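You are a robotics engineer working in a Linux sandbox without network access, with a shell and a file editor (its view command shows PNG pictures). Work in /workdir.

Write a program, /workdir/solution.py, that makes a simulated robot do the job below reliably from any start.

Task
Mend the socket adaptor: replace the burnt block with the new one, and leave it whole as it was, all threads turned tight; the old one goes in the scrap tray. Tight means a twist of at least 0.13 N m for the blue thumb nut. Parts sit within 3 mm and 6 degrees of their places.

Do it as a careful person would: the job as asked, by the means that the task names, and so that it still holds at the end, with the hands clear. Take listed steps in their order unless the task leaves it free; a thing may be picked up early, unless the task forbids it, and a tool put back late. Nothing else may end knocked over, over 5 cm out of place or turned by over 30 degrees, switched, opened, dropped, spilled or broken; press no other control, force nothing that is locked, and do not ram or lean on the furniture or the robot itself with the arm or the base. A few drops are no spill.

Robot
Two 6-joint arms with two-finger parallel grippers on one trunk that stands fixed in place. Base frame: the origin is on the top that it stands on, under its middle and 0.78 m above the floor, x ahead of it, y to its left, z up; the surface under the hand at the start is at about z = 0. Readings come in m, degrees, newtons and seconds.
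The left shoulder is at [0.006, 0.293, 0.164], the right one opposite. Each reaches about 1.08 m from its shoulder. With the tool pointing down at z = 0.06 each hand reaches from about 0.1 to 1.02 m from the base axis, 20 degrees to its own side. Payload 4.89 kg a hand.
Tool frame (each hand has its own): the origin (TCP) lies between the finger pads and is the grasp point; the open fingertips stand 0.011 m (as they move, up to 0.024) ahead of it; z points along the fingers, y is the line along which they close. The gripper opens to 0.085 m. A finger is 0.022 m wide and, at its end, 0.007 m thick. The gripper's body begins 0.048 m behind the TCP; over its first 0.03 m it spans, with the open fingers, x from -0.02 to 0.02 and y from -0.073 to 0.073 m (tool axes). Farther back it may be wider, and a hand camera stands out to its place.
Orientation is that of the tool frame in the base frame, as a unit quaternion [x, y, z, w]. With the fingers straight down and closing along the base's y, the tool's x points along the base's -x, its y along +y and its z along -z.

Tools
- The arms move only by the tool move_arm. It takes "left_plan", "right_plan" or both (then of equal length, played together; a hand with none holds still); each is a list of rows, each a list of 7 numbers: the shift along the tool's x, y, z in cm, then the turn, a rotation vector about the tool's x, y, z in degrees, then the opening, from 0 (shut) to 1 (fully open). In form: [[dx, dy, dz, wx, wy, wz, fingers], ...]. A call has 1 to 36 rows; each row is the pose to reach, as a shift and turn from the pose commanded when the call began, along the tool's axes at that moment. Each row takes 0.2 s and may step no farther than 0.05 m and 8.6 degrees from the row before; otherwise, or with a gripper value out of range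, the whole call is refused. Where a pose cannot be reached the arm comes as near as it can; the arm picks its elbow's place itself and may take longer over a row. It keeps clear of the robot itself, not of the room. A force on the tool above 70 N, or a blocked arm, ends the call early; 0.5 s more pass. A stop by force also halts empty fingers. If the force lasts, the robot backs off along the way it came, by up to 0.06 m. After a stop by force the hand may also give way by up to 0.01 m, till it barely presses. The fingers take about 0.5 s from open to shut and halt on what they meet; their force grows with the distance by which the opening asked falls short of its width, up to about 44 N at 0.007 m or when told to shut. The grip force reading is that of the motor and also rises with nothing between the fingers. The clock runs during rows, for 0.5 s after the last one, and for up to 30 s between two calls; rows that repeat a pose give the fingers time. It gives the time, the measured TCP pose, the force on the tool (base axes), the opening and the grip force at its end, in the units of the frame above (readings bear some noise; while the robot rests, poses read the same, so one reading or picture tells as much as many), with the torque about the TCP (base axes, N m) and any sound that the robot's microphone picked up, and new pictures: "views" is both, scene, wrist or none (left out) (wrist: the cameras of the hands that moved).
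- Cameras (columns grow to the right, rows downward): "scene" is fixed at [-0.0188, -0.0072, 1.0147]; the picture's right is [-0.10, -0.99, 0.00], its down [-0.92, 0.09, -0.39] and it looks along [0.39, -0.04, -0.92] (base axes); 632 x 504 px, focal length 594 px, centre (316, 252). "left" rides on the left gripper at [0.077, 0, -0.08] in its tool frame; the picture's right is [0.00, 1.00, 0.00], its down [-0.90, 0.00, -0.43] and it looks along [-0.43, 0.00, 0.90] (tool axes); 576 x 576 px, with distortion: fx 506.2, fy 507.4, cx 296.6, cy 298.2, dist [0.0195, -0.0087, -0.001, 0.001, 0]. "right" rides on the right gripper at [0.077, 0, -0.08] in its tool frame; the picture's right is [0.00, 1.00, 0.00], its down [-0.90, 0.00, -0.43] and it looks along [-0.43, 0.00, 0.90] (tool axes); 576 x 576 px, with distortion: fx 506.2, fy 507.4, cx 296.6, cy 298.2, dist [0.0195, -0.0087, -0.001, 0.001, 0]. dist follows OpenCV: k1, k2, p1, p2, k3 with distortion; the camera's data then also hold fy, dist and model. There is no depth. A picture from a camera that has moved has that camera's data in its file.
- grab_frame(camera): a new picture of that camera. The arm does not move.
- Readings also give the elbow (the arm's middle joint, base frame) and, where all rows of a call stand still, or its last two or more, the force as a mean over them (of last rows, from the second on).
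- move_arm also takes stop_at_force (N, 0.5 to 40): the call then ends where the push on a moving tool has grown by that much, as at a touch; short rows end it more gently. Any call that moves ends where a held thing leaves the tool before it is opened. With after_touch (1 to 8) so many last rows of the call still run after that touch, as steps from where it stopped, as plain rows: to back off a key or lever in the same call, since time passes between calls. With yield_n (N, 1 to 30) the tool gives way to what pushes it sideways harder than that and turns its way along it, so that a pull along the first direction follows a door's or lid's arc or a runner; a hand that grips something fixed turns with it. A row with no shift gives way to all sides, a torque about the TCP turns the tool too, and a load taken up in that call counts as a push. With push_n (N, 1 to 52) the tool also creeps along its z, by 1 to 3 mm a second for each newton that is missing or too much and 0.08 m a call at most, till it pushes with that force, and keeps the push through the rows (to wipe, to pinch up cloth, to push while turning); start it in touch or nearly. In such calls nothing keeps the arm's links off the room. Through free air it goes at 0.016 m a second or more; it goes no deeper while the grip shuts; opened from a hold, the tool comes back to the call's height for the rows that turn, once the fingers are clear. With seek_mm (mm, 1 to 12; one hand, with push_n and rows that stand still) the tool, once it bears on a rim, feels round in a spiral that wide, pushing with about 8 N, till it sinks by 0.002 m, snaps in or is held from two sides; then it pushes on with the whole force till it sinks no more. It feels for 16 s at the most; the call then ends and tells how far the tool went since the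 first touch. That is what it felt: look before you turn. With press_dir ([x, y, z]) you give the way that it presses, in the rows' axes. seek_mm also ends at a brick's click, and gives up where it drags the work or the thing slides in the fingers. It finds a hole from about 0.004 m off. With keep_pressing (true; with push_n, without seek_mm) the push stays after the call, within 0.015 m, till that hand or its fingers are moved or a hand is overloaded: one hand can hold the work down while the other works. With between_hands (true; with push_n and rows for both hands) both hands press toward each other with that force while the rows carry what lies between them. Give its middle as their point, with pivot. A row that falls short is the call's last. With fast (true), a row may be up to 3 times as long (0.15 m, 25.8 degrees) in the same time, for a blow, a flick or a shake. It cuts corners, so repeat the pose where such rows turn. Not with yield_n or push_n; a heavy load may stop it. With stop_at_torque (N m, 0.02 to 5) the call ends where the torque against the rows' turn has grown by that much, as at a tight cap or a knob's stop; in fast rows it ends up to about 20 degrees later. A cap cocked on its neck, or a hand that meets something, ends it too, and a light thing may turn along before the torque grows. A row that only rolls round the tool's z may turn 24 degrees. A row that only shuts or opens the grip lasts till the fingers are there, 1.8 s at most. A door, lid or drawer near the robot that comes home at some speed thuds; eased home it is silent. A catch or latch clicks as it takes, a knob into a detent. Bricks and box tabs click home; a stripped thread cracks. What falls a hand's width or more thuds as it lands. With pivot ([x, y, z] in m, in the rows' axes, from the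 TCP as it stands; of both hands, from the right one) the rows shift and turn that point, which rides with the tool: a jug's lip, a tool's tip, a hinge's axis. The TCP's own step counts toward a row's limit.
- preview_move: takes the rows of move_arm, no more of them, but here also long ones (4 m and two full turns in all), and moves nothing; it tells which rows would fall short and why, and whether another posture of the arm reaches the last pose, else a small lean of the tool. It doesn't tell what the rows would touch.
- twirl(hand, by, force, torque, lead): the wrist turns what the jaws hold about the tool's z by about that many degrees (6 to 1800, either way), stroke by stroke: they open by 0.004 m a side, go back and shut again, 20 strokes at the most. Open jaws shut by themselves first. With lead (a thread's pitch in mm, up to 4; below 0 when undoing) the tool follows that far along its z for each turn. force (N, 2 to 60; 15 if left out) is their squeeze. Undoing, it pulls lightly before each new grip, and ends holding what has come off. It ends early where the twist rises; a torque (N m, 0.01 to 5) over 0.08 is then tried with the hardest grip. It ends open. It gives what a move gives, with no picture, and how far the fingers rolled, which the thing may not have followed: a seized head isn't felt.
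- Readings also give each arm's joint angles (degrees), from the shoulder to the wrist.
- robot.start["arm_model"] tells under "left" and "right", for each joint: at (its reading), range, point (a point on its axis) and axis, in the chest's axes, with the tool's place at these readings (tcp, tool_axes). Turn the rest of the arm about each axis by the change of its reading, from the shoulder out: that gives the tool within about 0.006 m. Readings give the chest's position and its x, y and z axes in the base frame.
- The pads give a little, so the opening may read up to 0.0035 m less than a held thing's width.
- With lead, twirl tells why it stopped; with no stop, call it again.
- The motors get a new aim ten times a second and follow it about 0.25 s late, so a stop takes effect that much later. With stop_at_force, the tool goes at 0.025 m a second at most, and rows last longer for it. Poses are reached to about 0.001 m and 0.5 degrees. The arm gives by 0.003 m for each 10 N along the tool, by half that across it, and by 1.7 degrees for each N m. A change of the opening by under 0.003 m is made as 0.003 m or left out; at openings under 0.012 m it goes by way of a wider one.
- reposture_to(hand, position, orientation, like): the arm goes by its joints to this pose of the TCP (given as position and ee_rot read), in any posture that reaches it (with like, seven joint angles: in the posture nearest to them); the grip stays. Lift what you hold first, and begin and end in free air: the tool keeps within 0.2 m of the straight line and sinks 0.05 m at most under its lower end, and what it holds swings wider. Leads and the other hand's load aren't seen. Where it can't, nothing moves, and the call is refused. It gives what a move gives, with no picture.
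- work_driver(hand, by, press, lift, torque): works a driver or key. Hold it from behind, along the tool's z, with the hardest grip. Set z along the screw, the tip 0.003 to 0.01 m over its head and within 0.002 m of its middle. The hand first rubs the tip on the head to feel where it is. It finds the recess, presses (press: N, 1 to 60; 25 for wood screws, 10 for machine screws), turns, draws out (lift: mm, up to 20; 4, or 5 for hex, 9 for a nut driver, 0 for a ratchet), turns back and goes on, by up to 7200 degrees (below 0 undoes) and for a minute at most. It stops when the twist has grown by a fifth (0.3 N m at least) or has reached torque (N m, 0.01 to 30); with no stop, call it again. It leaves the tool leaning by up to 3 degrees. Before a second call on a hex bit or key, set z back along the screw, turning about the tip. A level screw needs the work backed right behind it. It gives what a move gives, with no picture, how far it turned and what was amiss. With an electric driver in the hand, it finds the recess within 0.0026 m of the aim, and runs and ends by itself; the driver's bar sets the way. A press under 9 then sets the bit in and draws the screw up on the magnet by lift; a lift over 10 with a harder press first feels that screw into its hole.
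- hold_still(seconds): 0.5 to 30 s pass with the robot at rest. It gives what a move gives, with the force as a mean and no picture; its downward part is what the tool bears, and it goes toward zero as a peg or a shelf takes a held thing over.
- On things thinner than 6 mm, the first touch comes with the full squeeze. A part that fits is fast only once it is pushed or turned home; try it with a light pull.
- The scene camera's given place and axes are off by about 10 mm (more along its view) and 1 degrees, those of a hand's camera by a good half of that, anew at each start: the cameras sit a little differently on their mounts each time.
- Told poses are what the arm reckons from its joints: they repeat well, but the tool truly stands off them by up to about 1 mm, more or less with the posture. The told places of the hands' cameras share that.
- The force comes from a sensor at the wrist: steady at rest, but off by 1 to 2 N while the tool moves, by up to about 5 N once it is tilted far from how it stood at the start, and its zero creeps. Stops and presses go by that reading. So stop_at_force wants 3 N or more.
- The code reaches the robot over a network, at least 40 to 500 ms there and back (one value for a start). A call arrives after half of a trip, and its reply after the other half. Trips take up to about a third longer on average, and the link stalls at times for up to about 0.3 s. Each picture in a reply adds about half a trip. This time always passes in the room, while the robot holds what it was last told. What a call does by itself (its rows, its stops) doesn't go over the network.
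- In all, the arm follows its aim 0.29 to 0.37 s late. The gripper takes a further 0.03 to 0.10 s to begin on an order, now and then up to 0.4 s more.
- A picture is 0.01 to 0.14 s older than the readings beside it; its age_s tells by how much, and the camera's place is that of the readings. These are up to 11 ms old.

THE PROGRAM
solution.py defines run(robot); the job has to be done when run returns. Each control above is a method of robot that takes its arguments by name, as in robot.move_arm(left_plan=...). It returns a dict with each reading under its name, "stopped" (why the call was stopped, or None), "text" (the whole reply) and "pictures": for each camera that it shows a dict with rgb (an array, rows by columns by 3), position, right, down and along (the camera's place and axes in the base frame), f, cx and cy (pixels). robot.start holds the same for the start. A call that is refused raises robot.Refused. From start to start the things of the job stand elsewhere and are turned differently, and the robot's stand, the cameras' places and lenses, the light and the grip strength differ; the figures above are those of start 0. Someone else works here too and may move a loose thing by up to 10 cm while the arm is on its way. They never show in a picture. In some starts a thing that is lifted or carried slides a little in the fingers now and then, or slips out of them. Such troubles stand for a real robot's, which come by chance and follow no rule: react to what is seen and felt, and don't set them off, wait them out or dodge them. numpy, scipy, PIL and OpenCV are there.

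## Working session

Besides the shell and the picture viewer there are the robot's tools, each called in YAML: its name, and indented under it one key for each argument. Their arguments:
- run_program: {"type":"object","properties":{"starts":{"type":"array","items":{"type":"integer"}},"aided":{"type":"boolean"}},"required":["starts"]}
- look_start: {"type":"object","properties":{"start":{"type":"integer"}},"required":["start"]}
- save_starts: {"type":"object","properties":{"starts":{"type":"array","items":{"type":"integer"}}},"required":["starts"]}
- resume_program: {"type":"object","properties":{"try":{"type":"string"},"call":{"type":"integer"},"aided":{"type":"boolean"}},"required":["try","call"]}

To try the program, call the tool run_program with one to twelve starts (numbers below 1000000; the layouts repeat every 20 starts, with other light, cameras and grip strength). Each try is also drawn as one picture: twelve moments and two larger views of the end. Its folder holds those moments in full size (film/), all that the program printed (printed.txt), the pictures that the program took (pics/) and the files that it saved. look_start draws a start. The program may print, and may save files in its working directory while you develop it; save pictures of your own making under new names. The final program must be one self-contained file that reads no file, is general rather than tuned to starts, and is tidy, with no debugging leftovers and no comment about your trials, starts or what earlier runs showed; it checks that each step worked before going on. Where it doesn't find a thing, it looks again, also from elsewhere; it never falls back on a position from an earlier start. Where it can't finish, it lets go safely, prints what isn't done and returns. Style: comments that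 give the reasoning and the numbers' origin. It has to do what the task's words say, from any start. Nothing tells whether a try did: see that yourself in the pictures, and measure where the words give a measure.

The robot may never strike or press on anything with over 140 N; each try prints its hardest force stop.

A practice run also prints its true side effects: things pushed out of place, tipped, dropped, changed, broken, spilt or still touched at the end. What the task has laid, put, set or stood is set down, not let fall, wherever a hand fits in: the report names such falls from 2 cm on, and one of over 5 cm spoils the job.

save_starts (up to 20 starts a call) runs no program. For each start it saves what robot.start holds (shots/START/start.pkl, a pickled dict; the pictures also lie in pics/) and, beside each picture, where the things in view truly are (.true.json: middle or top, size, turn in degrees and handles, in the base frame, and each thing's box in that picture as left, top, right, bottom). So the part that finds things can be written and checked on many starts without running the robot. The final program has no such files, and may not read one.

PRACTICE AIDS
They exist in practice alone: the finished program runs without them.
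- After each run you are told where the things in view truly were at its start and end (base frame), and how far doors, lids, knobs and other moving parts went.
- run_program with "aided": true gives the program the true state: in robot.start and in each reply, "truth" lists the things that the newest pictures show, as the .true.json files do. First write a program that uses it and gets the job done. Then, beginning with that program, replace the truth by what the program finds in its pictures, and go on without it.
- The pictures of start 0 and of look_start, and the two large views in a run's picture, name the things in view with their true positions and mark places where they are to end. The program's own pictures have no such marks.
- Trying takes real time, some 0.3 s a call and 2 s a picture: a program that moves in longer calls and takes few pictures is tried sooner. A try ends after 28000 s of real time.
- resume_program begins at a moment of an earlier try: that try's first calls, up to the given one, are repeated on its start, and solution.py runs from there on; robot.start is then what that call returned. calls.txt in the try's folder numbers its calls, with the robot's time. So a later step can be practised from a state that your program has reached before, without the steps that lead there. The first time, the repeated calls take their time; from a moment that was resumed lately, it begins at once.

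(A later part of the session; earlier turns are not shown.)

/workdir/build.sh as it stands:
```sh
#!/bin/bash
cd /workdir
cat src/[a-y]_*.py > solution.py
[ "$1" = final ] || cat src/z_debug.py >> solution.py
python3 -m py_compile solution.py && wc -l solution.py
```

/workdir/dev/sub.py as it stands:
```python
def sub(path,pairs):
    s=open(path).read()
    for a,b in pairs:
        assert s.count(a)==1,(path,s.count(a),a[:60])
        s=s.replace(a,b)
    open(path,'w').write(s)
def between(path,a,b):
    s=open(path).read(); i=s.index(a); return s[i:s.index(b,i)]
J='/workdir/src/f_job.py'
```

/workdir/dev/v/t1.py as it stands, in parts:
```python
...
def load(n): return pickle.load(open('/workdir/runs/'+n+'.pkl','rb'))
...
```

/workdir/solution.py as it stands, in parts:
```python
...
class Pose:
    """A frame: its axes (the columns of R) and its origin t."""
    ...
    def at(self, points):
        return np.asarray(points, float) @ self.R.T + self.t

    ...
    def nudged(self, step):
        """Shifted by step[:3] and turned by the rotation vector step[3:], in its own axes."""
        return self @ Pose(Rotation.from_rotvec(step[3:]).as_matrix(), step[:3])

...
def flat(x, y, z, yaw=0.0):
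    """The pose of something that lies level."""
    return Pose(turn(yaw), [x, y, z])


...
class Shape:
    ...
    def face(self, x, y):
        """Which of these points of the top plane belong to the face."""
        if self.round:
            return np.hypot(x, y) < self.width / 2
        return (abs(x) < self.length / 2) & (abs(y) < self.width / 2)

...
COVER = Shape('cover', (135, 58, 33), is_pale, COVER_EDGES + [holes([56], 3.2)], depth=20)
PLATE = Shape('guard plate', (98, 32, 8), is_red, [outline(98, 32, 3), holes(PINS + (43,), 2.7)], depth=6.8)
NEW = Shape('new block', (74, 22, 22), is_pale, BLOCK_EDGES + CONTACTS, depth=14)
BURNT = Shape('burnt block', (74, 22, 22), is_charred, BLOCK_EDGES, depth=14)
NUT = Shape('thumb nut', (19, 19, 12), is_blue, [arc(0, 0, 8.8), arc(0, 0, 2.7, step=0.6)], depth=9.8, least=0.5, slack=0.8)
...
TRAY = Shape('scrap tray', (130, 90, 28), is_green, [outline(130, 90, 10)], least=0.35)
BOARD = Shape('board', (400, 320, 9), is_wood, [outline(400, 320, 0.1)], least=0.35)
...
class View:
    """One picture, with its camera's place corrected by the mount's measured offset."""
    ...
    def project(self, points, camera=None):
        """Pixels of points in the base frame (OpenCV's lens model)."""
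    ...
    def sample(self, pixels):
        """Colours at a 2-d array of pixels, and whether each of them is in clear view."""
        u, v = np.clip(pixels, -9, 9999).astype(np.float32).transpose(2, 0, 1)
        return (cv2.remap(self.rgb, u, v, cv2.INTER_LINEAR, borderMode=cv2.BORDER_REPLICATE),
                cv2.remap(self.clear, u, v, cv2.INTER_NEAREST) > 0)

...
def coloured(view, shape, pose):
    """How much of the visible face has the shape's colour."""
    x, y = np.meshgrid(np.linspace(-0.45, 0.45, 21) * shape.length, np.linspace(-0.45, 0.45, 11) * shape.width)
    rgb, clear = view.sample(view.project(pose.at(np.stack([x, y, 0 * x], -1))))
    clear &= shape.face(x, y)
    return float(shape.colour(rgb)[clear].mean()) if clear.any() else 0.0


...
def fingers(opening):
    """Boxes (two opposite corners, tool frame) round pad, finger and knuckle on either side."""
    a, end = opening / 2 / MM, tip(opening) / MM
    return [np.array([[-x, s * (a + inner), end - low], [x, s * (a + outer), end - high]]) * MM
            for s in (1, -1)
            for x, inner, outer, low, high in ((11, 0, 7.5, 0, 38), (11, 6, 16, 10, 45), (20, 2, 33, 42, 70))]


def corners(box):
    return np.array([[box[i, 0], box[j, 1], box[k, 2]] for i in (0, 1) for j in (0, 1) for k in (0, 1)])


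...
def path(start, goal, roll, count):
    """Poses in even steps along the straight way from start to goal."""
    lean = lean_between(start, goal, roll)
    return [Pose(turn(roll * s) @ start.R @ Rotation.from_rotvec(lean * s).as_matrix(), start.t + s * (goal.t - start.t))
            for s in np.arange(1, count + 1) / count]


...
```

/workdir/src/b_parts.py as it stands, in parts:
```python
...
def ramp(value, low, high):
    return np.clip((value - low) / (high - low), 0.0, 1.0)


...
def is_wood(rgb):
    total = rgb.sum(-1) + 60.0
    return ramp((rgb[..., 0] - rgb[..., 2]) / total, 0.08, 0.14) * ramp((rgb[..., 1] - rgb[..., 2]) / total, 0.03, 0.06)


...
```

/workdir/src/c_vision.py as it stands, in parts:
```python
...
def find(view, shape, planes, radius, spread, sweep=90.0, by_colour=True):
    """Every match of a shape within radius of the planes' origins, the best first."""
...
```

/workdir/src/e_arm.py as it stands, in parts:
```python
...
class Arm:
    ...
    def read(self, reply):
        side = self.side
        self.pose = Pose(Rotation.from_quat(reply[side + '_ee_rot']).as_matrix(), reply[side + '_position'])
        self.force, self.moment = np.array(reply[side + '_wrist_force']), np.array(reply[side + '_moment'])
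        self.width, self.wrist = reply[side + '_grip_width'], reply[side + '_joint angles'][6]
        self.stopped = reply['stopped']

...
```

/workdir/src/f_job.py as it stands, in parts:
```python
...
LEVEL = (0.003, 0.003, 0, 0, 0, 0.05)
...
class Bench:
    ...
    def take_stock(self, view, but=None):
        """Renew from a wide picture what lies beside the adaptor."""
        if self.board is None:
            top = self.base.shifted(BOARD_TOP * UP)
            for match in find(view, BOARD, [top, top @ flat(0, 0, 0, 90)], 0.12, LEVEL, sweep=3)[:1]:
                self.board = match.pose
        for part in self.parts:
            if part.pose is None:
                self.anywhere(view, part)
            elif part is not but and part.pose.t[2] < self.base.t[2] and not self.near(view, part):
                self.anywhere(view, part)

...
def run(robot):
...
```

run_program:
  starts: [160,161,164,168,173,162]
  aided: true

```text
start 160: the program ran to its end; ended at 1203 s after 718 calls; force stops 0; side effects: none; picture: runs/026_start160/film.png
truly, at the start (base frame, m): new block middle [0.265, -0.195, 0.02], turned -90.0 degrees; socket adaptor cover middle [0.285, -0.01, 0.079], turned -90.0 degrees; blue thumb nut middle [0.285, 0.046, 0.102], turned -90.0 degrees; blue thumb nut middle [0.285, -0.066, 0.102], turned -90.0 degrees; scrap tray top [0.37, -0.195, 0.013], turned -90.0 degrees; spray nozzle middle [0.618, -0.488, 0.199], turned to 90.0 degrees (shut 0.0, open 90.0); spray head middle [0.574, -0.465, 0.111], turned 152.0 degrees; spray trigger middle [0.607, -0.483, 0.162], turned to -0.0 degrees (shut 0.0, open 20.0); purple spray bottle middle [0.571, -0.464, 0.081], turned 152.0 degrees; leaflet middle [0.58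, 0.1, 0.133], turned -90.0 degrees; red iron middle [0.642, -0.221, 0.129], turned 150.0 degrees; folded brown cloth middle [0.377, -0.725, 0.119], its own corners [[0.243, -0.614, 0.117], [0.245, -0.62, 0.119], [0.249, -0.621, 0.121], [0.256, -0.617, 0.122]], 27% lying open; bagged grey laundry middle [0.697, -0.792, 0.12]; folded teal batik headscarf middle [0.379, -0.734, 0.126], its own corners [[0.258, -0.63, 0.125], [0.259, -0.636, 0.126], [0.264, -0.636, 0.128], [0.27, -0.633, 0.129]], 27% lying open; folded blue jersey middle [0.355, -0.698, 0.093], turned -91.0 degrees; iron cord middle [0.805, 0.017, 0.079]
truly, at the end (base frame, m): new block middle [0.285, -0.01, 0.064], turned -91.0 degrees; red guard plate middle [0.284, -0.01, 0.079], turned -91.0 degrees; socket adaptor cover middle [0.284, -0.01, 0.079], turned -91.0 degrees; blue thumb nut middle [0.166, 0.019, 0.015], turned -144.0 degrees; blue thumb nut middle [0.284, -0.066, 0.102], turned 180.0 degrees; burnt block middle [0.37, -0.185, 0.024], turned -90.0 degrees; scrap tray top [0.37, -0.195, 0.013], turned -90.0 degrees; socket adaptor base middle [0.285, -0.01, 0.06], turned -91.0 degrees; socket repair board middle [0.295, -0.07, 0.028], turned -90.0 degrees; scrap tray middle [0.37, -0.195, 0.023], turned -90.0 degrees; leaflet middle [0.58, 0.1, 0.133], turned -90.0 degrees
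truly, parts that move: spray nozzle turns from 0 (shut) to 90 (open) degrees: 90 at the start, 90 to 90 on the way, 90 at the end; spray trigger turns from 0 (shut) to 20 (open) degrees: -0 at the start, -0 to -0 on the way, -0 at the end; heat dial turns from 0 (shut) to 270 (open) degrees: 0 at the start, 0 to 0 on the way, 0 at the end
staged new block shallow is shallow [297.9, -181.4, 31.0] y90.6 t0.0 gap 15.9 call 173
TROUBLE Trouble('the new block could not be taken') call 287
staged new block narrow is narrow [293.8, -230.3, 30.8] y90.5 t0.0 gap 21.2 call 297
   done in 14 calls
no ('drag',) for new block
   done in 15 calls
staged guard plate off is off [202.1, -93.2, 17.6] y90.3 t0.0 gap 10.0 call 338
   done in 14 calls
no ('drag',) for guard plate
no ('shallow',) for guard plate
   done in 15 calls
staged cover narrow is narrow [375.5, -8.7, 42.0] y90.7 t0.0 gap 21.0 call 386
   done in 14 calls
no ('shallow',) for cover
staged cover drag is drag [372.4, -27.0, 41.9] y90.5 t0.0 gap 17.8 call 412
   done in 24 calls
no ('off', 'narrow') for thumb nut
no ('shallow',) for thumb nut
no ('drag',) for thumb nut
A nut was tightened with 0.26 N m.
   done in 58 calls
calls 507 clock 1203.1 wall 1658 began 04:59:09

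start 161: the program ran to its end; ended at 1209 s after 640 calls; force stops 0; side effects: none; picture: runs/026_start161/film.png
truly, at the start (base frame, m): new block middle [0.315, -0.145, 0.02], turned -90.0 degrees; socket adaptor cover middle [0.335, 0.04, 0.079], turned -90.0 degrees; blue thumb nut middle [0.335, 0.096, 0.102], turned -90.0 degrees; blue thumb nut middle [0.335, -0.016, 0.102], turned -90.0 degrees; scrap tray top [0.42, -0.145, 0.013], turned -90.0 degrees; heat dial middle [0.674, -0.214, 0.101], turned to 0.0 degrees (shut 0.0, open 270.0); spray head middle [0.624, -0.415, 0.111], turned 152.0 degrees; red iron middle [0.692, -0.171, 0.129], turned 150.0 degrees; leaflet middle [0.63, 0.15, 0.133], turned -90.0 degrees; scrap tray middle [0.42, -0.145, 0.023], turned -90.0 degrees; purple spray bottle middle [0.621, -0.414, 0.081], turned 152.0 degrees; socket adaptor base middle [0.335, 0.04, 0.06], turned -90.0 degrees; socket repair board middle [0.345, -0.02, 0.028], turned -90.0 degrees; iron cord middle [0.855, 0.067, 0.079]
truly, at the end (base frame, m): new block middle [0.339, 0.037, 0.064], turned -91.0 degrees; red guard plate middle [0.34, 0.037, 0.079], turned -91.0 degrees; socket adaptor cover middle [0.34, 0.036, 0.08], turned -90.0 degrees; blue thumb nut middle [0.22, 0.037, 0.015], turned -144.0 degrees; blue thumb nut middle [0.339, -0.019, 0.102], turned 36.0 degrees; burnt block middle [0.425, -0.141, 0.024], turned -91.0 degrees; scrap tray top [0.423, -0.148, 0.013], turned -91.0 degrees; socket adaptor base middle [0.34, 0.037, 0.06], turned -91.0 degrees; socket repair board middle [0.349, -0.022, 0.028], turned -91.0 degrees; scrap tray middle [0.423, -0.148, 0.023], turned -91.0 degrees; leaflet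 middle [0.63, 0.15, 0.133], turned -90.0 degrees; heat dial middle [0.674, -0.214, 0.101], turned to 0.0 degrees (shut 0.0, open 270.0)
truly, parts that move: heat dial turns from 0 (shut) to 270 (open) degrees: 0 at the start, 0 to 0 on the way, 0 at the end
staged new block shallow is shallow [349.3, -179.8, 31.3] y90.4 t0.0 gap 15.6 call 163
   done in 21 calls
no ('drag',) for new block
staged new block off is off [286.5, -81.8, 31.0] y-179.4 t0.0 gap 23.1 call 195
   done in 17 calls
staged guard plate off is off [298.7, 139.0, 17.9] y-179.6 t0.0 gap 4.4 call 222
   done in 14 calls
staged guard plate shallow is shallow [363.8, 144.7, 17.4] y180.0 t0.0 gap 9.7 call 259
   done in 14 calls
no ('drag',) for guard plate
   done in 55 calls
no ('shallow',) for cover
staged cover off is off [433.7, 93.6, 42.3] y90.5 t0.0 gap 23.9 call 342
   done in 14 calls
staged cover drag is drag [424.5, 29.9, 42.2] y89.5 t0.0 gap 14.9 call 365
   done in 25 calls
no ('off', 'narrow') for thumb nut
no ('shallow',) for thumb nut
no ('drag',) for thumb nut
A nut was tightened with 0.24 N m.
   done in 57 calls
calls 460 clock 1208.7 wall 1764 began 04:59:09

start 164: the program ran to its end; ended at 1153 s after 559 calls; force stops 0; side effects: none; picture: runs/026_start164/film.png
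truly, at the start (base frame, m): new block middle [0.315, -0.095, 0.02], turned -90.0 degrees; socket adaptor cover middle [0.335, 0.09, 0.079], turned -90.0 degrees; blue thumb nut middle [0.335, 0.146, 0.102], turned -90.0 degrees; blue thumb nut middle [0.335, 0.034, 0.102], turned -90.0 degrees; scrap tray top [0.42, -0.095, 0.013], turned -90.0 degrees; heat dial middle [0.674, -0.164, 0.101], turned to 0.0 degrees (shut 0.0, open 270.0); red iron middle [0.692, -0.121, 0.129], turned 150.0 degrees; spray head middle [0.624, -0.365, 0.111], turned 152.0 degrees; leaflet middle [0.63, 0.2, 0.133], turned -90.0 degrees; scrap tray middle [0.42, -0.095, 0.023], turned -90.0 degrees; purple spray bottle middle [0.621, -0.364, 0.081], turned 152.0 degrees; socket adaptor base middle [0.335, 0.09, 0.06], turned -90.0 degrees; socket repair board middle [0.345, 0.03, 0.028], turned -90.0 degrees; iron plug middle [0.935, 0.292, 0.085], turned -81.0 degrees; iron cord middle [0.855, 0.117, 0.079]; hanging socket middle [0.915, 0.294, 0.044], turned -81.0 degrees
truly, at the end (base frame, m): new block middle [0.336, 0.091, 0.064], turned -91.0 degrees; red guard plate middle [0.335, 0.09, 0.079], turned -90.0 degrees; socket adaptor cover middle [0.335, 0.09, 0.079], turned -90.0 degrees; blue thumb nut middle [0.216, 0.04, 0.015], turned -144.0 degrees; blue thumb nut middle [0.334, 0.035, 0.102], turned 64.0 degrees; burnt block middle [0.42, -0.092, 0.024], turned -89.0 degrees; scrap tray top [0.42, -0.095, 0.013], turned -90.0 degrees; socket adaptor base middle [0.335, 0.091, 0.06], turned -91.0 degrees; socket repair board middle [0.345, 0.03, 0.028], turned -90.0 degrees; scrap tray middle [0.42, -0.095, 0.023], turned -90.0 degrees; leaflet middle [0.63, 0.2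, 0.133], turned -90.0 degrees; heat dial middle [0.674, -0.164, 0.101], turned to 0.0 degrees (shut 0.0, open 270.0)
truly, parts that move: heat dial turns from 0 (shut) to 270 (open) degrees: 0 at the start, 0 to 0 on the way, 0 at the end
staged new block drag is drag [351.9, -120.9, 32.0] y90.2 t0.0 gap 12.8 call 163
   done in 22 calls
no ('shallow',) for new block
staged new block off is off [227.7, -93.7, 32.1] y0.7 t0.0 gap 13.4 call 197
   done in 17 calls
staged guard plate narrow is narrow [234.9, 112.1, 18.2] y90.0 t0.0 gap 12.5 call 224
   done in 14 calls
no ('drag',) for guard plate
staged guard plate shallow is shallow [306.7, -33.3, 18.6] y0.6 t0.0 gap 19.7 call 250
   done in 17 calls
staged cover narrow is narrow [425.8, 139.2, 43.5] y90.9 t0.0 gap 19.9 call 277
   done in 14 calls
no ('shallow',) for cover
staged cover drag is drag [409.5, 124.6, 43.4] y89.8 t0.0 gap 3.4 call 303
   done in 25 calls
no ('drag',) for thumb nut
no ('off', 'narrow') for thumb nut
no ('shallow',) for thumb nut
A nut was tightened with 0.24 N m.
   done in 58 calls
calls 399 clock 1152.3 wall 1690 began 04:59:10

start 168: the program ran to its end; ended at 1092 s after 711 calls; force stops 0; side effects: none; picture: runs/026_start168/film.png
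truly, at the start (base frame, m): new block middle [0.315, -0.195, 0.02], turned -90.0 degrees; socket adaptor cover middle [0.335, -0.01, 0.079], turned -90.0 degrees; blue thumb nut middle [0.335, 0.046, 0.102], turned -90.0 degrees; blue thumb nut middle [0.335, -0.066, 0.102], turned -90.0 degrees; scrap tray top [0.42, -0.195, 0.013], turned -90.0 degrees; spray head middle [0.624, -0.465, 0.111], turned 152.0 degrees; leaflet middle [0.63, 0.1, 0.133], turned -90.0 degrees; spray nozzle middle [0.668, -0.488, 0.199], turned to 90.0 degrees (shut 0.0, open 90.0); purple spray bottle middle [0.621, -0.464, 0.081], turned 152.0 degrees; heat dial middle [0.674, -0.264, 0.101], turned to 0.0 degrees (shut 0.0, open 270.0); red iron middle [0.692, -0.221, 0.129], turned 150.0 degrees; socket adaptor base middle [0.335, -0.01, 0.06], turned -90.0 degrees; scrap tray middle [0.42, -0.195, 0.023], turned -90.0 degrees; socket repair board middle [0.345, -0.07, 0.028], turned -90.0 degrees; iron cord middle [0.855, 0.017, 0.079]; folded blue jersey middle [0.405, -0.698, 0.093], turned -91.0 degrees
truly, at the end (base frame, m): new block middle [0.312, 0.0, 0.064], turned -86.0 degrees; red guard plate middle [0.312, 0.0, 0.079], turned -86.0 degrees; socket adaptor cover middle [0.465, 0.0, 0.026], turned -90.0 degrees; blue thumb nut middle [0.19, 0.042, 0.015], turned -139.0 degrees; blue thumb nut middle [0.465, -0.055, 0.048], turned 84.0 degrees; burnt block middle [0.408, -0.176, 0.024], turned -86.0 degrees; scrap tray top [0.409, -0.18, 0.013], turned -87.0 degrees; socket adaptor base middle [0.312, 0.0, 0.06], turned -86.0 degrees; socket repair board middle [0.326, -0.059, 0.028], turned -87.0 degrees; scrap tray middle [0.409, -0.18, 0.023], turned -87.0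 degrees; leaflet middle [0.63, 0.1, 0.133], turned -90.0 degrees; red iron middle [0.692, -0.221, 0.129], turned 150.0 degrees
truly, parts that move: spray nozzle turns from 0 (shut) to 90 (open) degrees: 90 at the start, 90 to 90 on the way, 90 at the end; heat dial turns from 0 (shut) to 270 (open) degrees: 0 at the start, 0 to 0 on the way, 0 at the end
staged new block shallow is drag [345.3, -160.2, 30.6] y90.2 t0.0 gap 18.5 call 164
   done in 14 calls
no ('drag',) for new block
staged new block off is off [286.9, -140.7, 31.3] y0.9 t0.0 gap 21.0 call 189
   done in 17 calls
staged guard plate drag is drag [265.8, -39.7, 17.0] y90.3 t0.0 gap 12.0 call 216
   done in 22 calls
staged guard plate narrow is narrow [235.9, -24.7, 16.7] y90.6 t0.0 gap 5.7 call 248
   done in 14 calls
staged guard plate shallow is shallow [247.5, -21.1, 17.1] y90.7 t0.0 gap 6.1 call 271
   done in 17 calls
staged cover off is off [420.2, 55.0, 41.9] y94.4 t0.0 gap 14.9 call 318
   done in 14 calls
staged cover drag is drag [416.3, -14.3, 41.8] y93.6 t0.0 gap 7.7 call 350
   done in 22 calls
no ('shallow',) for cover
TROUBLE Trouble('the base was not seen clearly') call 417
no ('off', 'narrow') for thumb nut
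no ('shallow',) for thumb nut
no ('drag',) for thumb nut
TROUBLE Trouble('the thumb nut could not be made out from close by') call 483
calls 484 clock 1091.8 wall 1595 began 04:59:30

start 173: the program ran to its end; ended at 1270 s after 726 calls; force stops 0; side effects: none; picture: runs/026_start173/film.png
truly, at the start (base frame, m): new block middle [0.315, -0.045, 0.02], turned -90.0 degrees; socket adaptor cover middle [0.335, 0.14, 0.079], turned -90.0 degrees; blue thumb nut middle [0.335, 0.196, 0.102], turned -90.0 degrees; blue thumb nut middle [0.335, 0.084, 0.102], turned -90.0 degrees; scrap tray top [0.42, -0.045, 0.013], turned -90.0 degrees; leaflet middle [0.63, 0.25, 0.133], turned -90.0 degrees; socket adaptor base middle [0.335, 0.14, 0.06], turned -90.0 degrees; heat dial middle [0.674, -0.114, 0.101], turned to 0.0 degrees (shut 0.0, open 270.0); scrap tray middle [0.42, -0.045, 0.023], turned -90.0 degrees; red iron middle [0.692, -0.071, 0.129], turned 150.0 degrees; socket repair board middle [0.345, 0.08, 0.028], turned -90.0 degrees
truly, at the end (base frame, m): red guard plate middle [0.336, 0.14, 0.079], turned -90.0 degrees; socket adaptor cover middle [0.336, 0.14, 0.079], turned -90.0 degrees; blue thumb nut middle [0.215, 0.08, 0.015], turned -149.0 degrees; blue thumb nut middle [0.335, 0.084, 0.102], turned 67.0 degrees; burnt block middle [0.419, -0.042, 0.024], turned -90.0 degrees; scrap tray top [0.42, -0.045, 0.013], turned -90.0 degrees; socket adaptor base middle [0.335, 0.14, 0.06], turned -90.0 degrees; socket repair board middle [0.345, 0.08, 0.028], turned -90.0 degrees; scrap tray middle [0.42, -0.045, 0.023], turned -90.0 degrees; leaflet middle [0.63, 0.25, 0.133], turned -90.0 degrees; heat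 dial middle [0.674, -0.114, 0.101], turned to 0.0 degrees (shut 0.0, open 270.0)
truly, parts that move: heat dial turns from 0 (shut) to 270 (open) degrees: 0 at the start, 0 to 0 on the way, 0 at the end
staged new block shallow is plain [357.8, -60.4, 38.3] y90.2 t4.6 gap 5.8 call 167
   done in 53 calls
no ('drag',) for new block
staged new block off is off [285.6, 20.3, 32.8] y1.1 t0.0 gap 21.6 call 231
   done in 47 calls
staged guard plate drag is drag [262.2, 114.0, 18.1] y90.0 t0.0 gap 16.0 call 287
   done in 22 calls
staged guard plate shallow is shallow [314.7, 10.4, 17.4] y0.6 t0.0 gap 7.8 call 319
The guard plate slipped out of the fingers.
   done in 21 calls
staged guard plate off is off [291.3, 10.6, 18.4] y0.4 t0.0 gap 15.2 call 350
The guard plate slipped out of the fingers.
   done in 25 calls
no ('shallow',) for cover
staged cover off is narrow [425.3, 158.8, 41.9] y90.4 t0.0 gap 19.5 call 387
   done in 14 calls
staged cover drag is drag [415.5, 103.6, 41.9] y90.1 t0.0 gap 9.8 call 411
   done in 25 calls
no ('drag',) for thumb nut
no ('off', 'narrow') for thumb nut
no ('shallow',) for thumb nut
The thumb nut slipped out of the fingers.
A nut was tightened with 0.26 N m.
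   done in 65 calls
calls 514 clock 1270.2 wall 1887 began 04:59:30

start 162: the program ran to its end; ended at 93 s after 51 calls; force stops 0; side effects: none; picture: runs/026_start162/film.png
truly, at the start (base frame, m): new block middle [0.315, -0.145, 0.02], turned -90.0 degrees; socket adaptor cover middle [0.335, 0.04, 0.079], turned -90.0 degrees; blue thumb nut middle [0.335, 0.096, 0.102], turned -90.0 degrees; blue thumb nut middle [0.335, -0.016, 0.102], turned -90.0 degrees; scrap tray top [0.42, -0.145, 0.013], turned -90.0 degrees; spray head middle [0.624, -0.415, 0.111], turned 152.0 degrees; spray trigger middle [0.657, -0.433, 0.162], turned to -0.0 degrees (shut 0.0, open 20.0); leaflet middle [0.63, 0.15, 0.133], turned -90.0 degrees; heat dial middle [0.674, -0.213, 0.101], turned to 0.0 degrees (shut 0.0, open 270.0); red iron middle [0.692, -0.171, 0.129], turned 150.0 degrees; purple spray bottle middle [0.621, -0.413, 0.081], turned 152.0 degrees; scrap tray middle [0.42, -0.145, 0.023], turned -90.0 degrees; socket adaptor base middle [0.335, 0.04, 0.06], turned -90.0 degrees
truly, at the end (base frame, m): new block middle [0.315, -0.145, 0.02], turned -90.0 degrees; red guard plate middle [0.335, 0.04, 0.079], turned -90.0 degrees; socket adaptor cover middle [0.335, 0.04, 0.079], turned -90.0 degrees; blue thumb nut middle [0.335, 0.096, 0.102], turned -90.0 degrees; blue thumb nut middle [0.335, -0.016, 0.102], turned -90.0 degrees; burnt block middle [0.335, 0.04, 0.064], turned -90.0 degrees; scrap tray top [0.42, -0.145, 0.013], turned -90.0 degrees; socket adaptor base middle [0.335, 0.04, 0.06], turned -90.0 degrees; socket repair board middle [0.345, -0.02, 0.028], turned -90.0 degrees; scrap tray middle [0.42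, -0.145, 0.023], turned -90.0 degrees; leaflet middle [0.63, 0.15, 0.133], turned -90.0 degrees
truly, parts that move: spray trigger turns from 0 (shut) to 20 (open) degrees: -0 at the start, -0 to -0 on the way, -0 at the end; heat dial turns from 0 (shut) to 270 (open) degrees: 0 at the start, 0 to 0 on the way, 0 at the end
Traceback (most recent call last):
  File "solution.py", line 1591, in run
    try: _run(spy)
         ~~~~^^^^^
  File "solution.py", line 1628, in _exp
    job=Job(robot); job.clear_left_arm(); job.survey(); b=job.bench; steps=job.steps()
                                          ~~~~~~~~~~^^
  File "solution.py", line 1035, in survey
    raise Trouble('the board, the new block or the scrap tray was not found')
<run_path>.Trouble: the board, the new block or the scrap tray was not found

calls 38 clock 91.9 wall 106 began 04:59:09
```

```bash
cd /workdir && grep -n '>>\|!!\|PIC' runs/026_start162/log.txt | cut -c1-150 | head -70; python3 - <<'E'
import pickle,cv2,numpy as np,glob
fs=sorted(glob.glob('/workdir/runs/026_start162/p*.pkl')); print(fs)
ims=[cv2.imdecode(pickle.load(open(f,'rb'))['pic']['png'],1)[...,::-1] for f in (fs[0],fs[-7])]
cv2.imwrite('/workdir/dev/t.png',np.hstack(ims))
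E
```

```text
3:   >> spot_adaptor  -> [336.7, 30.8, 104.0] y88.9 t1.4  
6:5 PIC newblo[315, -145, 20] y-90 t0; guapla[335, 40, 79] y-90 t0; adacov[335, 40, 79] y-90 t0; thunut[335, 96, 102] y-90 t0; thunut[335, -16, 102] y
7:   >> spot_adaptor  -> [333.1, 41.1, 101.0] y90.0 t0.4  
9:7 PIC newblo[315, -145, 20] y-90 t0; guapla[335, 40, 79] y-90 t0; adacov[335, 40, 79] y-90 t0; thunut[335, 96, 102] y-90 t0; thunut[335, -16, 102] y
10:   >> find SHUT -> [[334.5, 41.3, 100.7] y89.9 t0.4 s0.97 v1.00]  
12:9 PIC newblo[315, -145, 20] y-90 t0; guapla[335, 40, 79] y-90 t0; adacov[335, 40, 79] y-90 t0; thunut[335, 96, 102] y-90 t0; thunut[335, -16, 102] 
13:   >> find SHUT -> [[333.9, 39.9, 100.6] y89.9 t0.4 s0.96 v1.00]  
16:12 PIC newblo[315, -145, 20] y-90 t0; guapla[335, 40, 79] y-90 t0; adacov[335, 40, 79] y-90 t0; thunut[335, 96, 102] y-90 t0; thunut[335, -16, 102]
17:   >> find SHUT -> [[334.6, 39.2, 100.9] y89.9 t0.4 s0.98 v1.00]  
19:14 PIC newblo[315, -145, 20] y-90 t0; guapla[335, 40, 79] y-90 t0; adacov[335, 40, 79] y-90 t0; thunut[335, 96, 102] y-90 t0; thunut[335, -16, 102]
20:   >> find SHUT -> [[335.7, 40.7, 100.9] y89.9 t0.3 s0.96 v1.00]  
21:   >> calibrate  -> [[0.0016, 0.0003, 0.0005, -0.0028, -0.0064, -0.0071], [334.6, 40.3, 100.8] y90.2 t0.0]  
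23:16 PIC newblo[315, -145, 20] y-90 t0; guapla[335, 40, 79] y-90 t0; adacov[335, 40, 79] y-90 t0; thunut[335, 96, 102] y-90 t0; thunut[335, -16, 102]
29:   >> calibrate  -> [[0.0015, -0.0014, 0.0045, -0.0018, -0.0063, -0.0013], [334.6, 40.3, 96.3] y89.9 t0.0]  
30:   >> find BOARD -> []  
31:   >> find NEW -> [[312.7, -143.5, 33.8] y90.4 t2.6 s0.78 v1.00]  
32:   >> anywhere <NEW [313.2, -143.8, 32.8] y90.0 t0.0> -> True  
33:   >> find TRAY -> [[418.2, -144.5, 37.3] y-90.2 t0.0 s0.85 v0.92]  
34:   >> anywhere <TRAY [418.2, -144.5, 37.3] y89.8 t0.0> -> True  
35:   >> take_stock  -> None  
38:24 PIC newblo[315, -145, 20] y-90 t0; guapla[335, 40, 79] y-90 t0; adacov[335, 40, 79] y-90 t0; thunut[335, 96, 102] y-90 t0; thunut[335, -16, 102]
39:   >> find BOARD -> []  
40:   >> find NEW -> [[312.4, -142.9, 34.0] y90.2 t2.5 s0.78 v1.00]  
41:   >> near <NEW [313.2, -143.6, 32.3] y89.8 t0.0> -> True  
42:   >> find TRAY -> [[415.2, -144.1, 37.3] y89.9 t0.0 s0.76 v1.00]  
43:   >> near <TRAY [415.2, -144.1, 37.3] y89.9 t0.0> -> True  
44:   >> take_stock  -> None  
46:26 PIC newblo[315, -145, 20] y-90 t0; guapla[335, 40, 79] y-90 t0; adacov[335, 40, 79] y-90 t0; thunut[335, 96, 102] y-90 t0; thunut[335, -16, 102]
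47:   >> find BOARD -> []  
48:   >> find NEW -> [[314.4, -144.1, 32.6] y89.9 t2.6 s0.92 v0.75]  
49:   >> near <NEW [314.4, -144.1, 32.0] y89.8 t0.0> -> True  
50:   >> find TRAY -> [[418.4, -144.8, 37.3] y89.8 t0.0 s0.84 v0.60]  
51:   >> near <TRAY [418.4, -144.8, 37.3] y89.8 t0.0> -> True  
52:   >> take_stock  -> None  
54:28 PIC newblo[315, -145, 20] y-90 t0; guapla[335, 40, 79] y-90 t0; adacov[335, 40, 79] y-90 t0; thunut[335, 96, 102] y-90 t0; thunut[335, -16, 102]
55:   >> find BOARD -> []  
56:   >> find NEW -> [[314.2, -144.0, 31.6] y89.7 t0.6 s0.83 v1.00]  
57:   >> near <NEW [314.0, -144.2, 31.2] y89.7 t0.0> -> True  
58:   >> find TRAY -> [[421.8, -138.2, 37.3] y89.9 t0.0 s0.91 v0.64]  
59:   >> near <TRAY [421.8, -138.2, 37.3] y89.9 t0.0> -> True  
60:   >> take_stock  -> None  
62:30 PIC newblo[315, -145, 20] y-90 t0; guapla[335, 40, 79] y-90 t0; adacov[335, 40, 79] y-90 t0; thunut[335, 96, 102] y-90 t0; thunut[335, -16, 102]
63:   >> find BOARD -> []  
64:   >> find NEW -> [[313.8, -144.6, 31.1] y89.9 t0.1 s0.80 v1.00, [313.8, -134.5, 31.8] y89.9 t0.9 s0.65 v1.00]  
65:   >> near <NEW [313.7, -144.9, 30.7] y89.9 t0.0> -> True  
66:   >> find TRAY -> [[418.2, -144.2, 37.3] y89.9 t0.0 s0.99 v1.00]  
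67:   >> near <TRAY [418.2, -144.2, 37.3] y89.9 t0.0> -> True  
68:   >> take_stock  -> None  
70:32 PIC newblo[315, -145, 20] y-90 t0; guapla[335, 40, 79] y-90 t0; adacov[335, 40, 79] y-90 t0; thunut[335, 96, 102] y-90 t0; thunut[335, -16, 102]
71:   >> find BOARD -> []  
72:   >> find NEW -> [[313.8, -144.5, 32.0] y90.1 t3.8 s0.79 v1.00]  
73:   >> near <NEW [313.8, -144.5, 32.0] y90.1 t3.8> -> True  
74:   >> find TRAY -> [[416.5, -147.4, 37.3] y89.6 t0.0 s0.80 v1.00]  
75:   >> near <TRAY [416.5, -147.4, 37.3] y89.6 t0.0> -> True  
76:   >> take_stock  -> None  
78:34 PIC newblo[315, -145, 20] y-90 t0; guapla[335, 40, 79] y-90 t0; adacov[335, 40, 79] y-90 t0; thunut[335, 96, 102] y-90 t0; thunut[335, -16, 102]
79:   >> find BOARD -> []  
80:   >> find NEW -> [[315.0, -145.5, 34.6] y90.1 t2.2 s0.75 v1.00]  
81:   >> near <NEW [314.9, -145.0, 32.9] y90.0 t0.0> -> True  
82:   >> find TRAY -> [[418.9, -144.5, 37.3] y89.8 t0.0 s0.81 v1.00]  
83:   >> near <TRAY [418.9, -144.5, 37.3] y89.8 t0.0> -> True  
84:   >> take_stock  -> None  
86:36 PIC newblo[315, -145, 20] y-90 t0; guapla[335, 40, 79] y-90 t0; adacov[335, 40, 79] y-90 t0; thunut[335, 96, 102] y-90 t0; thunut[335, -16, 102]
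87:   >> find BOARD -> []  
88:   >> find NEW -> [[314.1, -144.1, 31.2] y90.4 t1.2 s0.81 v1.00]  
89:   >> near <NEW [313.5, -144.2, 30.1] y90.2 t0.0> -> True  
90:   >> find TRAY -> [[419.5, -144.6, 37.3] y88.9 t0.0 s0.65 v1.00]  
91:   >> near <TRAY [419.5, -144.6, 37.3] y88.9 t0.0> -> True  
92:   >> take_stock  -> None  
94:38 PIC newblo[315, -145, 20] y-90 t0; guapla[335, 40, 79] y-90 t0; adacov[335, 40, 79] y-90 t0; thunut[335, 96, 102] y-90 t0; thunut[335, -16, 102]
['/workdir/runs/026_start162/p005.pkl', '/workdir/runs/026_start162/p007.pkl', '/workdir/runs/026_start162/p009.pkl', '/workdir/runs/026_start162/p012.pkl', '/workdir/runs/026_start162/p014.pkl', '/workdir/runs/026_start162/p016.pkl', '/workdir/runs/026_start162/p024.pkl', '/workdir/runs/026_start162/p026.pkl', '/workdir/runs/026_start162/p028.pkl', '/workdir/runs/026_start162/p030.pkl', '/workdir/runs/026_start162/p032.pkl', '/workdir/runs/026_start162/p034.pkl', '/workdir/runs/026_start162/p036.pkl', '/workdir/runs/026_start162/p038.pkl']
```

View /workdir/dev/t.png

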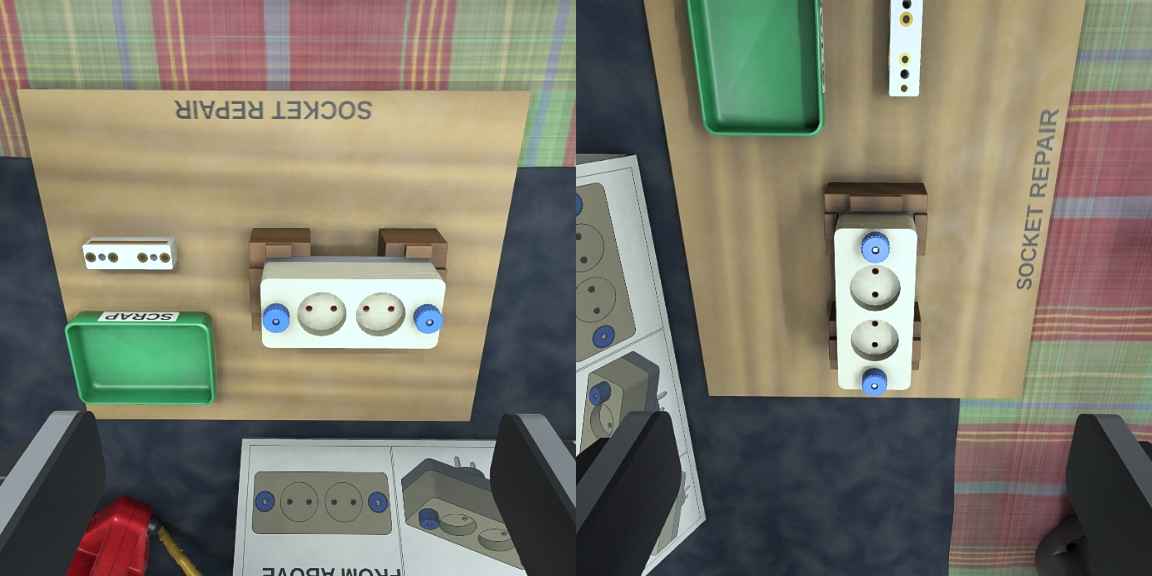

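```bash
cd /workdir && ./build.sh final >/dev/null && cat > dev/v/col.py <<'E'
import sys,pickle,glob
sys.path.insert(0,'/workdir')
from solution import *
from multiprocessing import Pool
def load(f):
    d=pickle.load(open(f,'rb')); pic=dict(d['pic']); pic['rgb']=cv2.imdecode(pic['png'],1)
    tool=Pose(Rotation.from_quat(d['q']).as_matrix(),d['p'])
    return d,View(pic,d['mount'],[] if d.get('held') else [tool.at(corners(b)) for b in fingers(d['width'])])
KEY={'new block':(NEW,11),'burnt':(BURNT,11),'cover':(COVER,16.5),'guard':(PLATE,4),'nut':(NUT,6)}
def one(run):
    out={}
    fs=sorted(glob.glob(run+'/p[0-9]*.pkl'))
    if not fs: return run,out
    try: d,v=load(fs[0])
    except Exception: return run,out
    if not d.get('truth'): return run,out
    last=pickle.load(open(fs[-1],'rb')); v.camera=v.told.nudged(last['mount'])
    T={t['name']:t for t in d['truth'] if 'centre' in t}
    def med(pose,sh,name):
        x,y=np.meshgrid(np.linspace(-0.45,0.45,21)*sh.length,np.linspace(-0.45,0.45,11)*sh.width)
        rgb,clear=v.sample(v.project(pose.at(np.stack([x,y,0*x],-1)))); clear&=sh.face(x,y)
        if clear.any(): out[name]=(round(coloured(v,sh,pose),2),np.median(rgb[clear],0).astype(int).tolist())
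    c=[t for n,t in T.items() if 'cover' in n]
    if not c: return run,out
    bx,by,_=c[0]['centre']
    med(flat(bx+.01,by-.06,.009,90),BOARD,'board'); med(flat(bx+.085,by-.185,.037,90),TRAY,'tray'); med(flat(bx-.02,by-.185,.031,90),NEW,'new'); med(flat(bx,by,.096,90),COVER,'cover'); med(flat(bx,by+.056,.108,90),NUT,'nut')
    return run,out
if __name__=='__main__':
    with Pool(8) as p:
        R=[(r,o) for r,o in p.map(one,sorted(glob.glob('/workdir/runs/0*'))) if o]
    print(len(R))
    for k in ('board','tray','new','cover','nut'):
        print(k,[(r[-8:],*o[k]) for r,o in sorted((e for e in R if k in e[1]),key=lambda e:e[1][k][0])[:6]])
E
nproc; python3 dev/v/col.py
```

```text
2
61
board [('start162', 0.32, [172, 161, 120]), ('_start48', 0.5, [187, 166, 126]), ('_start28', 0.54, [187, 168, 123]), ('start148', 0.58, [197, 174, 128]), ('_start40', 0.59, [180, 158, 117]), ('_start30', 0.64, [177, 154, 113])]
tray [('_start46', 0.9, [106, 193, 122]), ('start103', 0.92, [87, 166, 107]), ('start124', 0.94, [74, 146, 95]), ('start115', 0.95, [86, 147, 89]), ('_start31', 0.96, [73, 141, 89]), ('_start42', 0.98, [76, 147, 96])]
new [('start142', 0.85, [236, 224, 214]), ('_start38', 0.86, [221, 219, 213]), ('_start44', 0.86, [218, 218, 216]), ('start121', 0.86, [252, 235, 216]), ('_start26', 0.87, [213, 212, 207]), ('_start37', 0.87, [244, 239, 232])]
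cover [('_start33', 0.86, [220, 210, 184]), ('start115', 0.86, [253, 224, 191]), ('start121', 0.86, [248, 218, 186]), ('_start44', 0.87, [211, 207, 191]), ('_start53', 0.88, [217, 206, 185]), ('start110', 0.88, [235, 232, 211])]
nut [('start121', 0.83, [105, 151, 210]), ('_start31', 0.85, [97, 152, 225]), ('_start35', 0.85, [136, 202, 250]), ('start148', 0.85, [131, 193, 251]), ('start157', 0.85, [101, 152, 221]), ('_start29', 0.86, [119, 175, 242])]
```

```bash
cd /workdir && python3 - <<'E'
exec(open('/workdir/dev/sub.py').read())
sub('src/b_parts.py',[
('''    total = rgb.sum(-1) + 60.0
    return ramp((rgb[..., 0] - rgb[..., 2]) / total, 0.08, 0.14) * ramp((rgb[..., 1] - rgb[..., 2]) / total, 0.03, 0.06)
''','''    return ramp((rgb[..., :2].min(-1) - rgb[..., 2]) / (rgb.sum(-1) + 60.0), 0.02, 0.05)
''')])
sub(J,[('0.12, LEVEL, sweep=3)[:1]:\n                self.board','0.12, LEVEL, sweep=3, by_colour=False)[:1]:\n                self.board')])
E
./build.sh final; cat > dev/v/board.py <<'E'
from col import *
def one(run):
    fs=sorted(glob.glob(run+'/p[0-9]*.pkl'))
    try: d,v=load(fs[0]); last=pickle.load(open(fs[-1],'rb'))
    except Exception: return None
    c=[t for t in d.get('truth') or [] if 'cover' in t['name']]
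    if not c or not last.get('base') or c[0]['centre'][2]<0.07: return None
    v.camera=v.told.nudged(last['mount']); bx,by,_=c[0]['centre']
    top=flat(bx,by,0.009,90)
    ms=find(v,BOARD,[top,top@flat(0,0,0,90)],0.12,LEVEL,sweep=3,by_colour=False)
    return run[-12:],[(round(m.score,2),round(m.seen,2),np.round((m.pose.t[:2]-[bx+.01,by-.06])*1000).tolist(),round(m.pose.yaw)) for m in ms[:3]]
if __name__=='__main__':
    with Pool(2) as p: R=[r for r in p.map(one,sorted(glob.glob('/workdir/runs/0*'))) if r]
    print(len(R))
    for r in sorted(R,key=lambda r:r[1][0][0] if r[1] else 0)[:10]: print(r)
    print('worst off',max((np.hypot(*r[1][0][2]),r[0]) for r in R if r[1]))
    print('closest rival',sorted([(round(r[1][0][0]-r[1][1][0],2),r[0]) for r in R if len(r[1])>1])[:4])
E
cd dev/v && time python3 board.py | sed 's/np.float64//g'
```

```text
1522 solution.py
61
('/014_start25', [((0.66), (0.93), [-0.0, -1.0], 90), ((0.59), (0.76), [-42.0, 39.0], 180), ((0.54), (0.65), [0.0, 134.0], 90)])
('021_start123', [((0.78), (0.92), [-0.0, -0.0], 90), ((0.66), (0.68), [0.0, 134.0], 90), ((0.6), (0.74), [-41.0, 40.0], 180)])
('/014_start30', [((0.81), (0.92), [-0.0, -1.0], 90), ((0.66), (0.67), [-1.0, 133.0], 90), ((0.62), (0.72), [-41.0, 39.0], -180)])
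('/018_start42', [((0.82), (0.94), [0.0, -0.0], 90), ((0.64), (0.67), [0.0, 137.0], 90), ((0.59), (0.75), [-40.0, 40.0], 180)])
('/018_start43', [((0.84), (0.96), [-0.0, -1.0], 90), ((0.67), (0.66), [0.0, 137.0], 90), ((0.59), (0.75), [-41.0, 39.0], 180)])
('025_start141', [((0.84), (0.94), [0.0, -1.0], 90), ((0.66), (0.69), [0.0, 134.0], 90), ((0.61), (0.73), [-40.0, 39.0], -180)])
('/018_start38', [((0.85), (0.96), [-0.0, 0.0], 90), ((0.67), (0.65), [-1.0, 138.0], 90), ((0.62), (0.71), [-41.0, 40.0], -180)])
('019_start103', [((0.87), (0.92), [0.0, -0.0], 90), ((0.61), (0.72), [-40.0, 40.0], 180), ((0.61), (0.73), [1.0, 133.0], 90)])
('/014_start26', [((0.88), (0.91), [-0.0, 1.0], 90), ((0.65), (0.68), [0.0, 138.0], 90), ((0.6), (0.55), [-129.0, 1.0], 90)])
('019_start115', [((0.88), (1.0), [-0.0, -0.0], 90), ((0.62), (0.71), [1.0, 134.0], 90), ((0.62), (0.73), [-40.0, 40.0], 180)])
worst off ((1.4142135623730951), '026_start160')
closest rival [((0.07), '/014_start25'), ((0.12), '021_start123'), ((0.15), '/014_start30'), ((0.17), '/018_start43')]
real	0m5.458s
user	0m9.696s
sys	0m0.457s
```

```bash
cd /workdir && cat > dev/v/col2.py <<'E'
from col import *
import re
def one(run):
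    out=[]
    try: L=open(run+'/log.txt').read().split('\n')
    except Exception: return out
    n=None; cache={}
    for l in L:
        m=re.match(r'(\d+) PIC',l)
        if m: n=int(m.group(1))
        m=re.match(r'   >> find (BURNT|PLATE|burnt block|guard plate|TRAY|scrap tray) -> \[\[(\S+), (\S+), (\S+)\] y(\S+)',l)
        if m and n:
            sh={'b':BURNT,'p':PLATE,'g':PLATE,'t':TRAY,'s':TRAY}[m.group(1)[0].lower()]
            try: d,v=load(run+'/p%03d.pkl'%n)
            except Exception: continue
            pose=flat(*[float(m.group(k))/1000 for k in (2,3,4)],float(m.group(5)))
            x,y=np.meshgrid(np.linspace(-0.45,0.45,21)*sh.length,np.linspace(-0.45,0.45,11)*sh.width)
            rgb,clear=v.sample(v.project(pose.at(np.stack([x,y,0*x],-1))))
            out.append((sh.name,round(coloured(v,sh,pose),2),run[-12:],n,np.median(rgb[clear],0).astype(int).tolist()))
    return out
if __name__=='__main__':
    with Pool(2) as p: R=sum(p.map(one,sorted(glob.glob('/workdir/runs/0*'))),[])
    for k in ('burnt block','guard plate','scrap tray'):
        S=sorted(r[1:] for r in R if r[0]==k); print(k,len(S),S[:8])
E
cd dev/v && time python3 col2.py; cd /workdir; grep -c 'find BURNT -> \[\]' runs/0{18,25,26}*/log.txt | grep -v ':0';  grep -c 'find PLATE -> \[\]' runs/0{18,25,26}*/log.txt | grep -v ':0'
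```

```text
burnt block 215 [(0.55, '019_start114', 214, [50, 63, 44]), (0.6, '026_start173', 185, [105, 96, 87]), (0.63, '026_start173', 177, [104, 95, 86]), (0.64, '019_start114', 197, [105, 89, 79]), (0.66, '/018_start46', 144, [102, 84, 72]), (0.66, '/018_start46', 344, [103, 89, 76]), (0.68, '026_start160', 252, [101, 90, 81]), (0.73, '/018_start46', 159, [98, 82, 71])]
guard plate 414 [(0.4, '026_start160', 349, [252, 150, 141]), (0.58, '025_start148', 178, [239, 139, 137]), (0.62, '/018_start40', 181, [190, 98, 95]), (0.66, '026_start173', 287, [254, 142, 136]), (0.68, '/018_start45', 179, [254, 141, 135]), (0.7, '026_start161', 131, [183, 113, 106]), (0.7, '026_start173', 291, [254, 138, 132]), (0.72, '/015_start36', 130, [222, 129, 123])]
scrap tray 225 [(0.0, '/013_start22', 14, [-9223372036854775808, -9223372036854775808, -9223372036854775808]), (0.0, '/014_start23', 16, [-9223372036854775808, -9223372036854775808, -9223372036854775808]), (0.0, '/014_start24', 16, [-9223372036854775808, -9223372036854775808, -9223372036854775808]), (0.0, '/014_start25', 16, [-9223372036854775808, -9223372036854775808, -9223372036854775808]), (0.0, '/014_start26', 15, [-9223372036854775808, -9223372036854775808, -9223372036854775808]), (0.0, '/014_start27', 16, [-9223372036854775808, -9223372036854775808, -9223372036854775808]), (0.0, '/014_start28', 16, [-9223372036854775808, -9223372036854775808, -9223372036854775808]), (0.0, '/014_start29', 16, [-9223372036854775808, -9223372036854775808, -9223372036854775808])]
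runs/026_start160/log.txt:4
runs/026_start161/log.txt:5
runs/026_start164/log.txt:2
runs/026_start168/log.txt:3
runs/026_start173/log.txt:9
numpy/_core/fromnumeric.py:3860: RuntimeWarning: Mean of empty slice.
  return _methods._mean(a, axis=axis, dtype=dtype,
numpy/_core/_methods.py:136: RuntimeWarning: invalid value encountered in divide
  ret = um.true_divide(
/workdir/dev/v/col2.py:19: RuntimeWarning: invalid value encountered in cast
  out.append((sh.name,round(coloured(v,sh,pose),2),run[-12:],n,np.median(rgb[clear],0).astype(int).tolist()))
numpy/_core/fromnumeric.py:3860: RuntimeWarning: Mean of empty slice.
  return _methods._mean(a, axis=axis, dtype=dtype,
numpy/_core/_methods.py:136: RuntimeWarning: invalid value encountered in divide
  ret = um.true_divide(
/workdir/dev/v/col2.py:19: RuntimeWarning: invalid value encountered in cast
  out.append((sh.name,round(coloured(v,sh,pose),2),run[-12:],n,np.median(rgb[clear],0).astype(int).tolist()))

real	0m3.296s
user	0m5.452s
sys	0m0.451s
```

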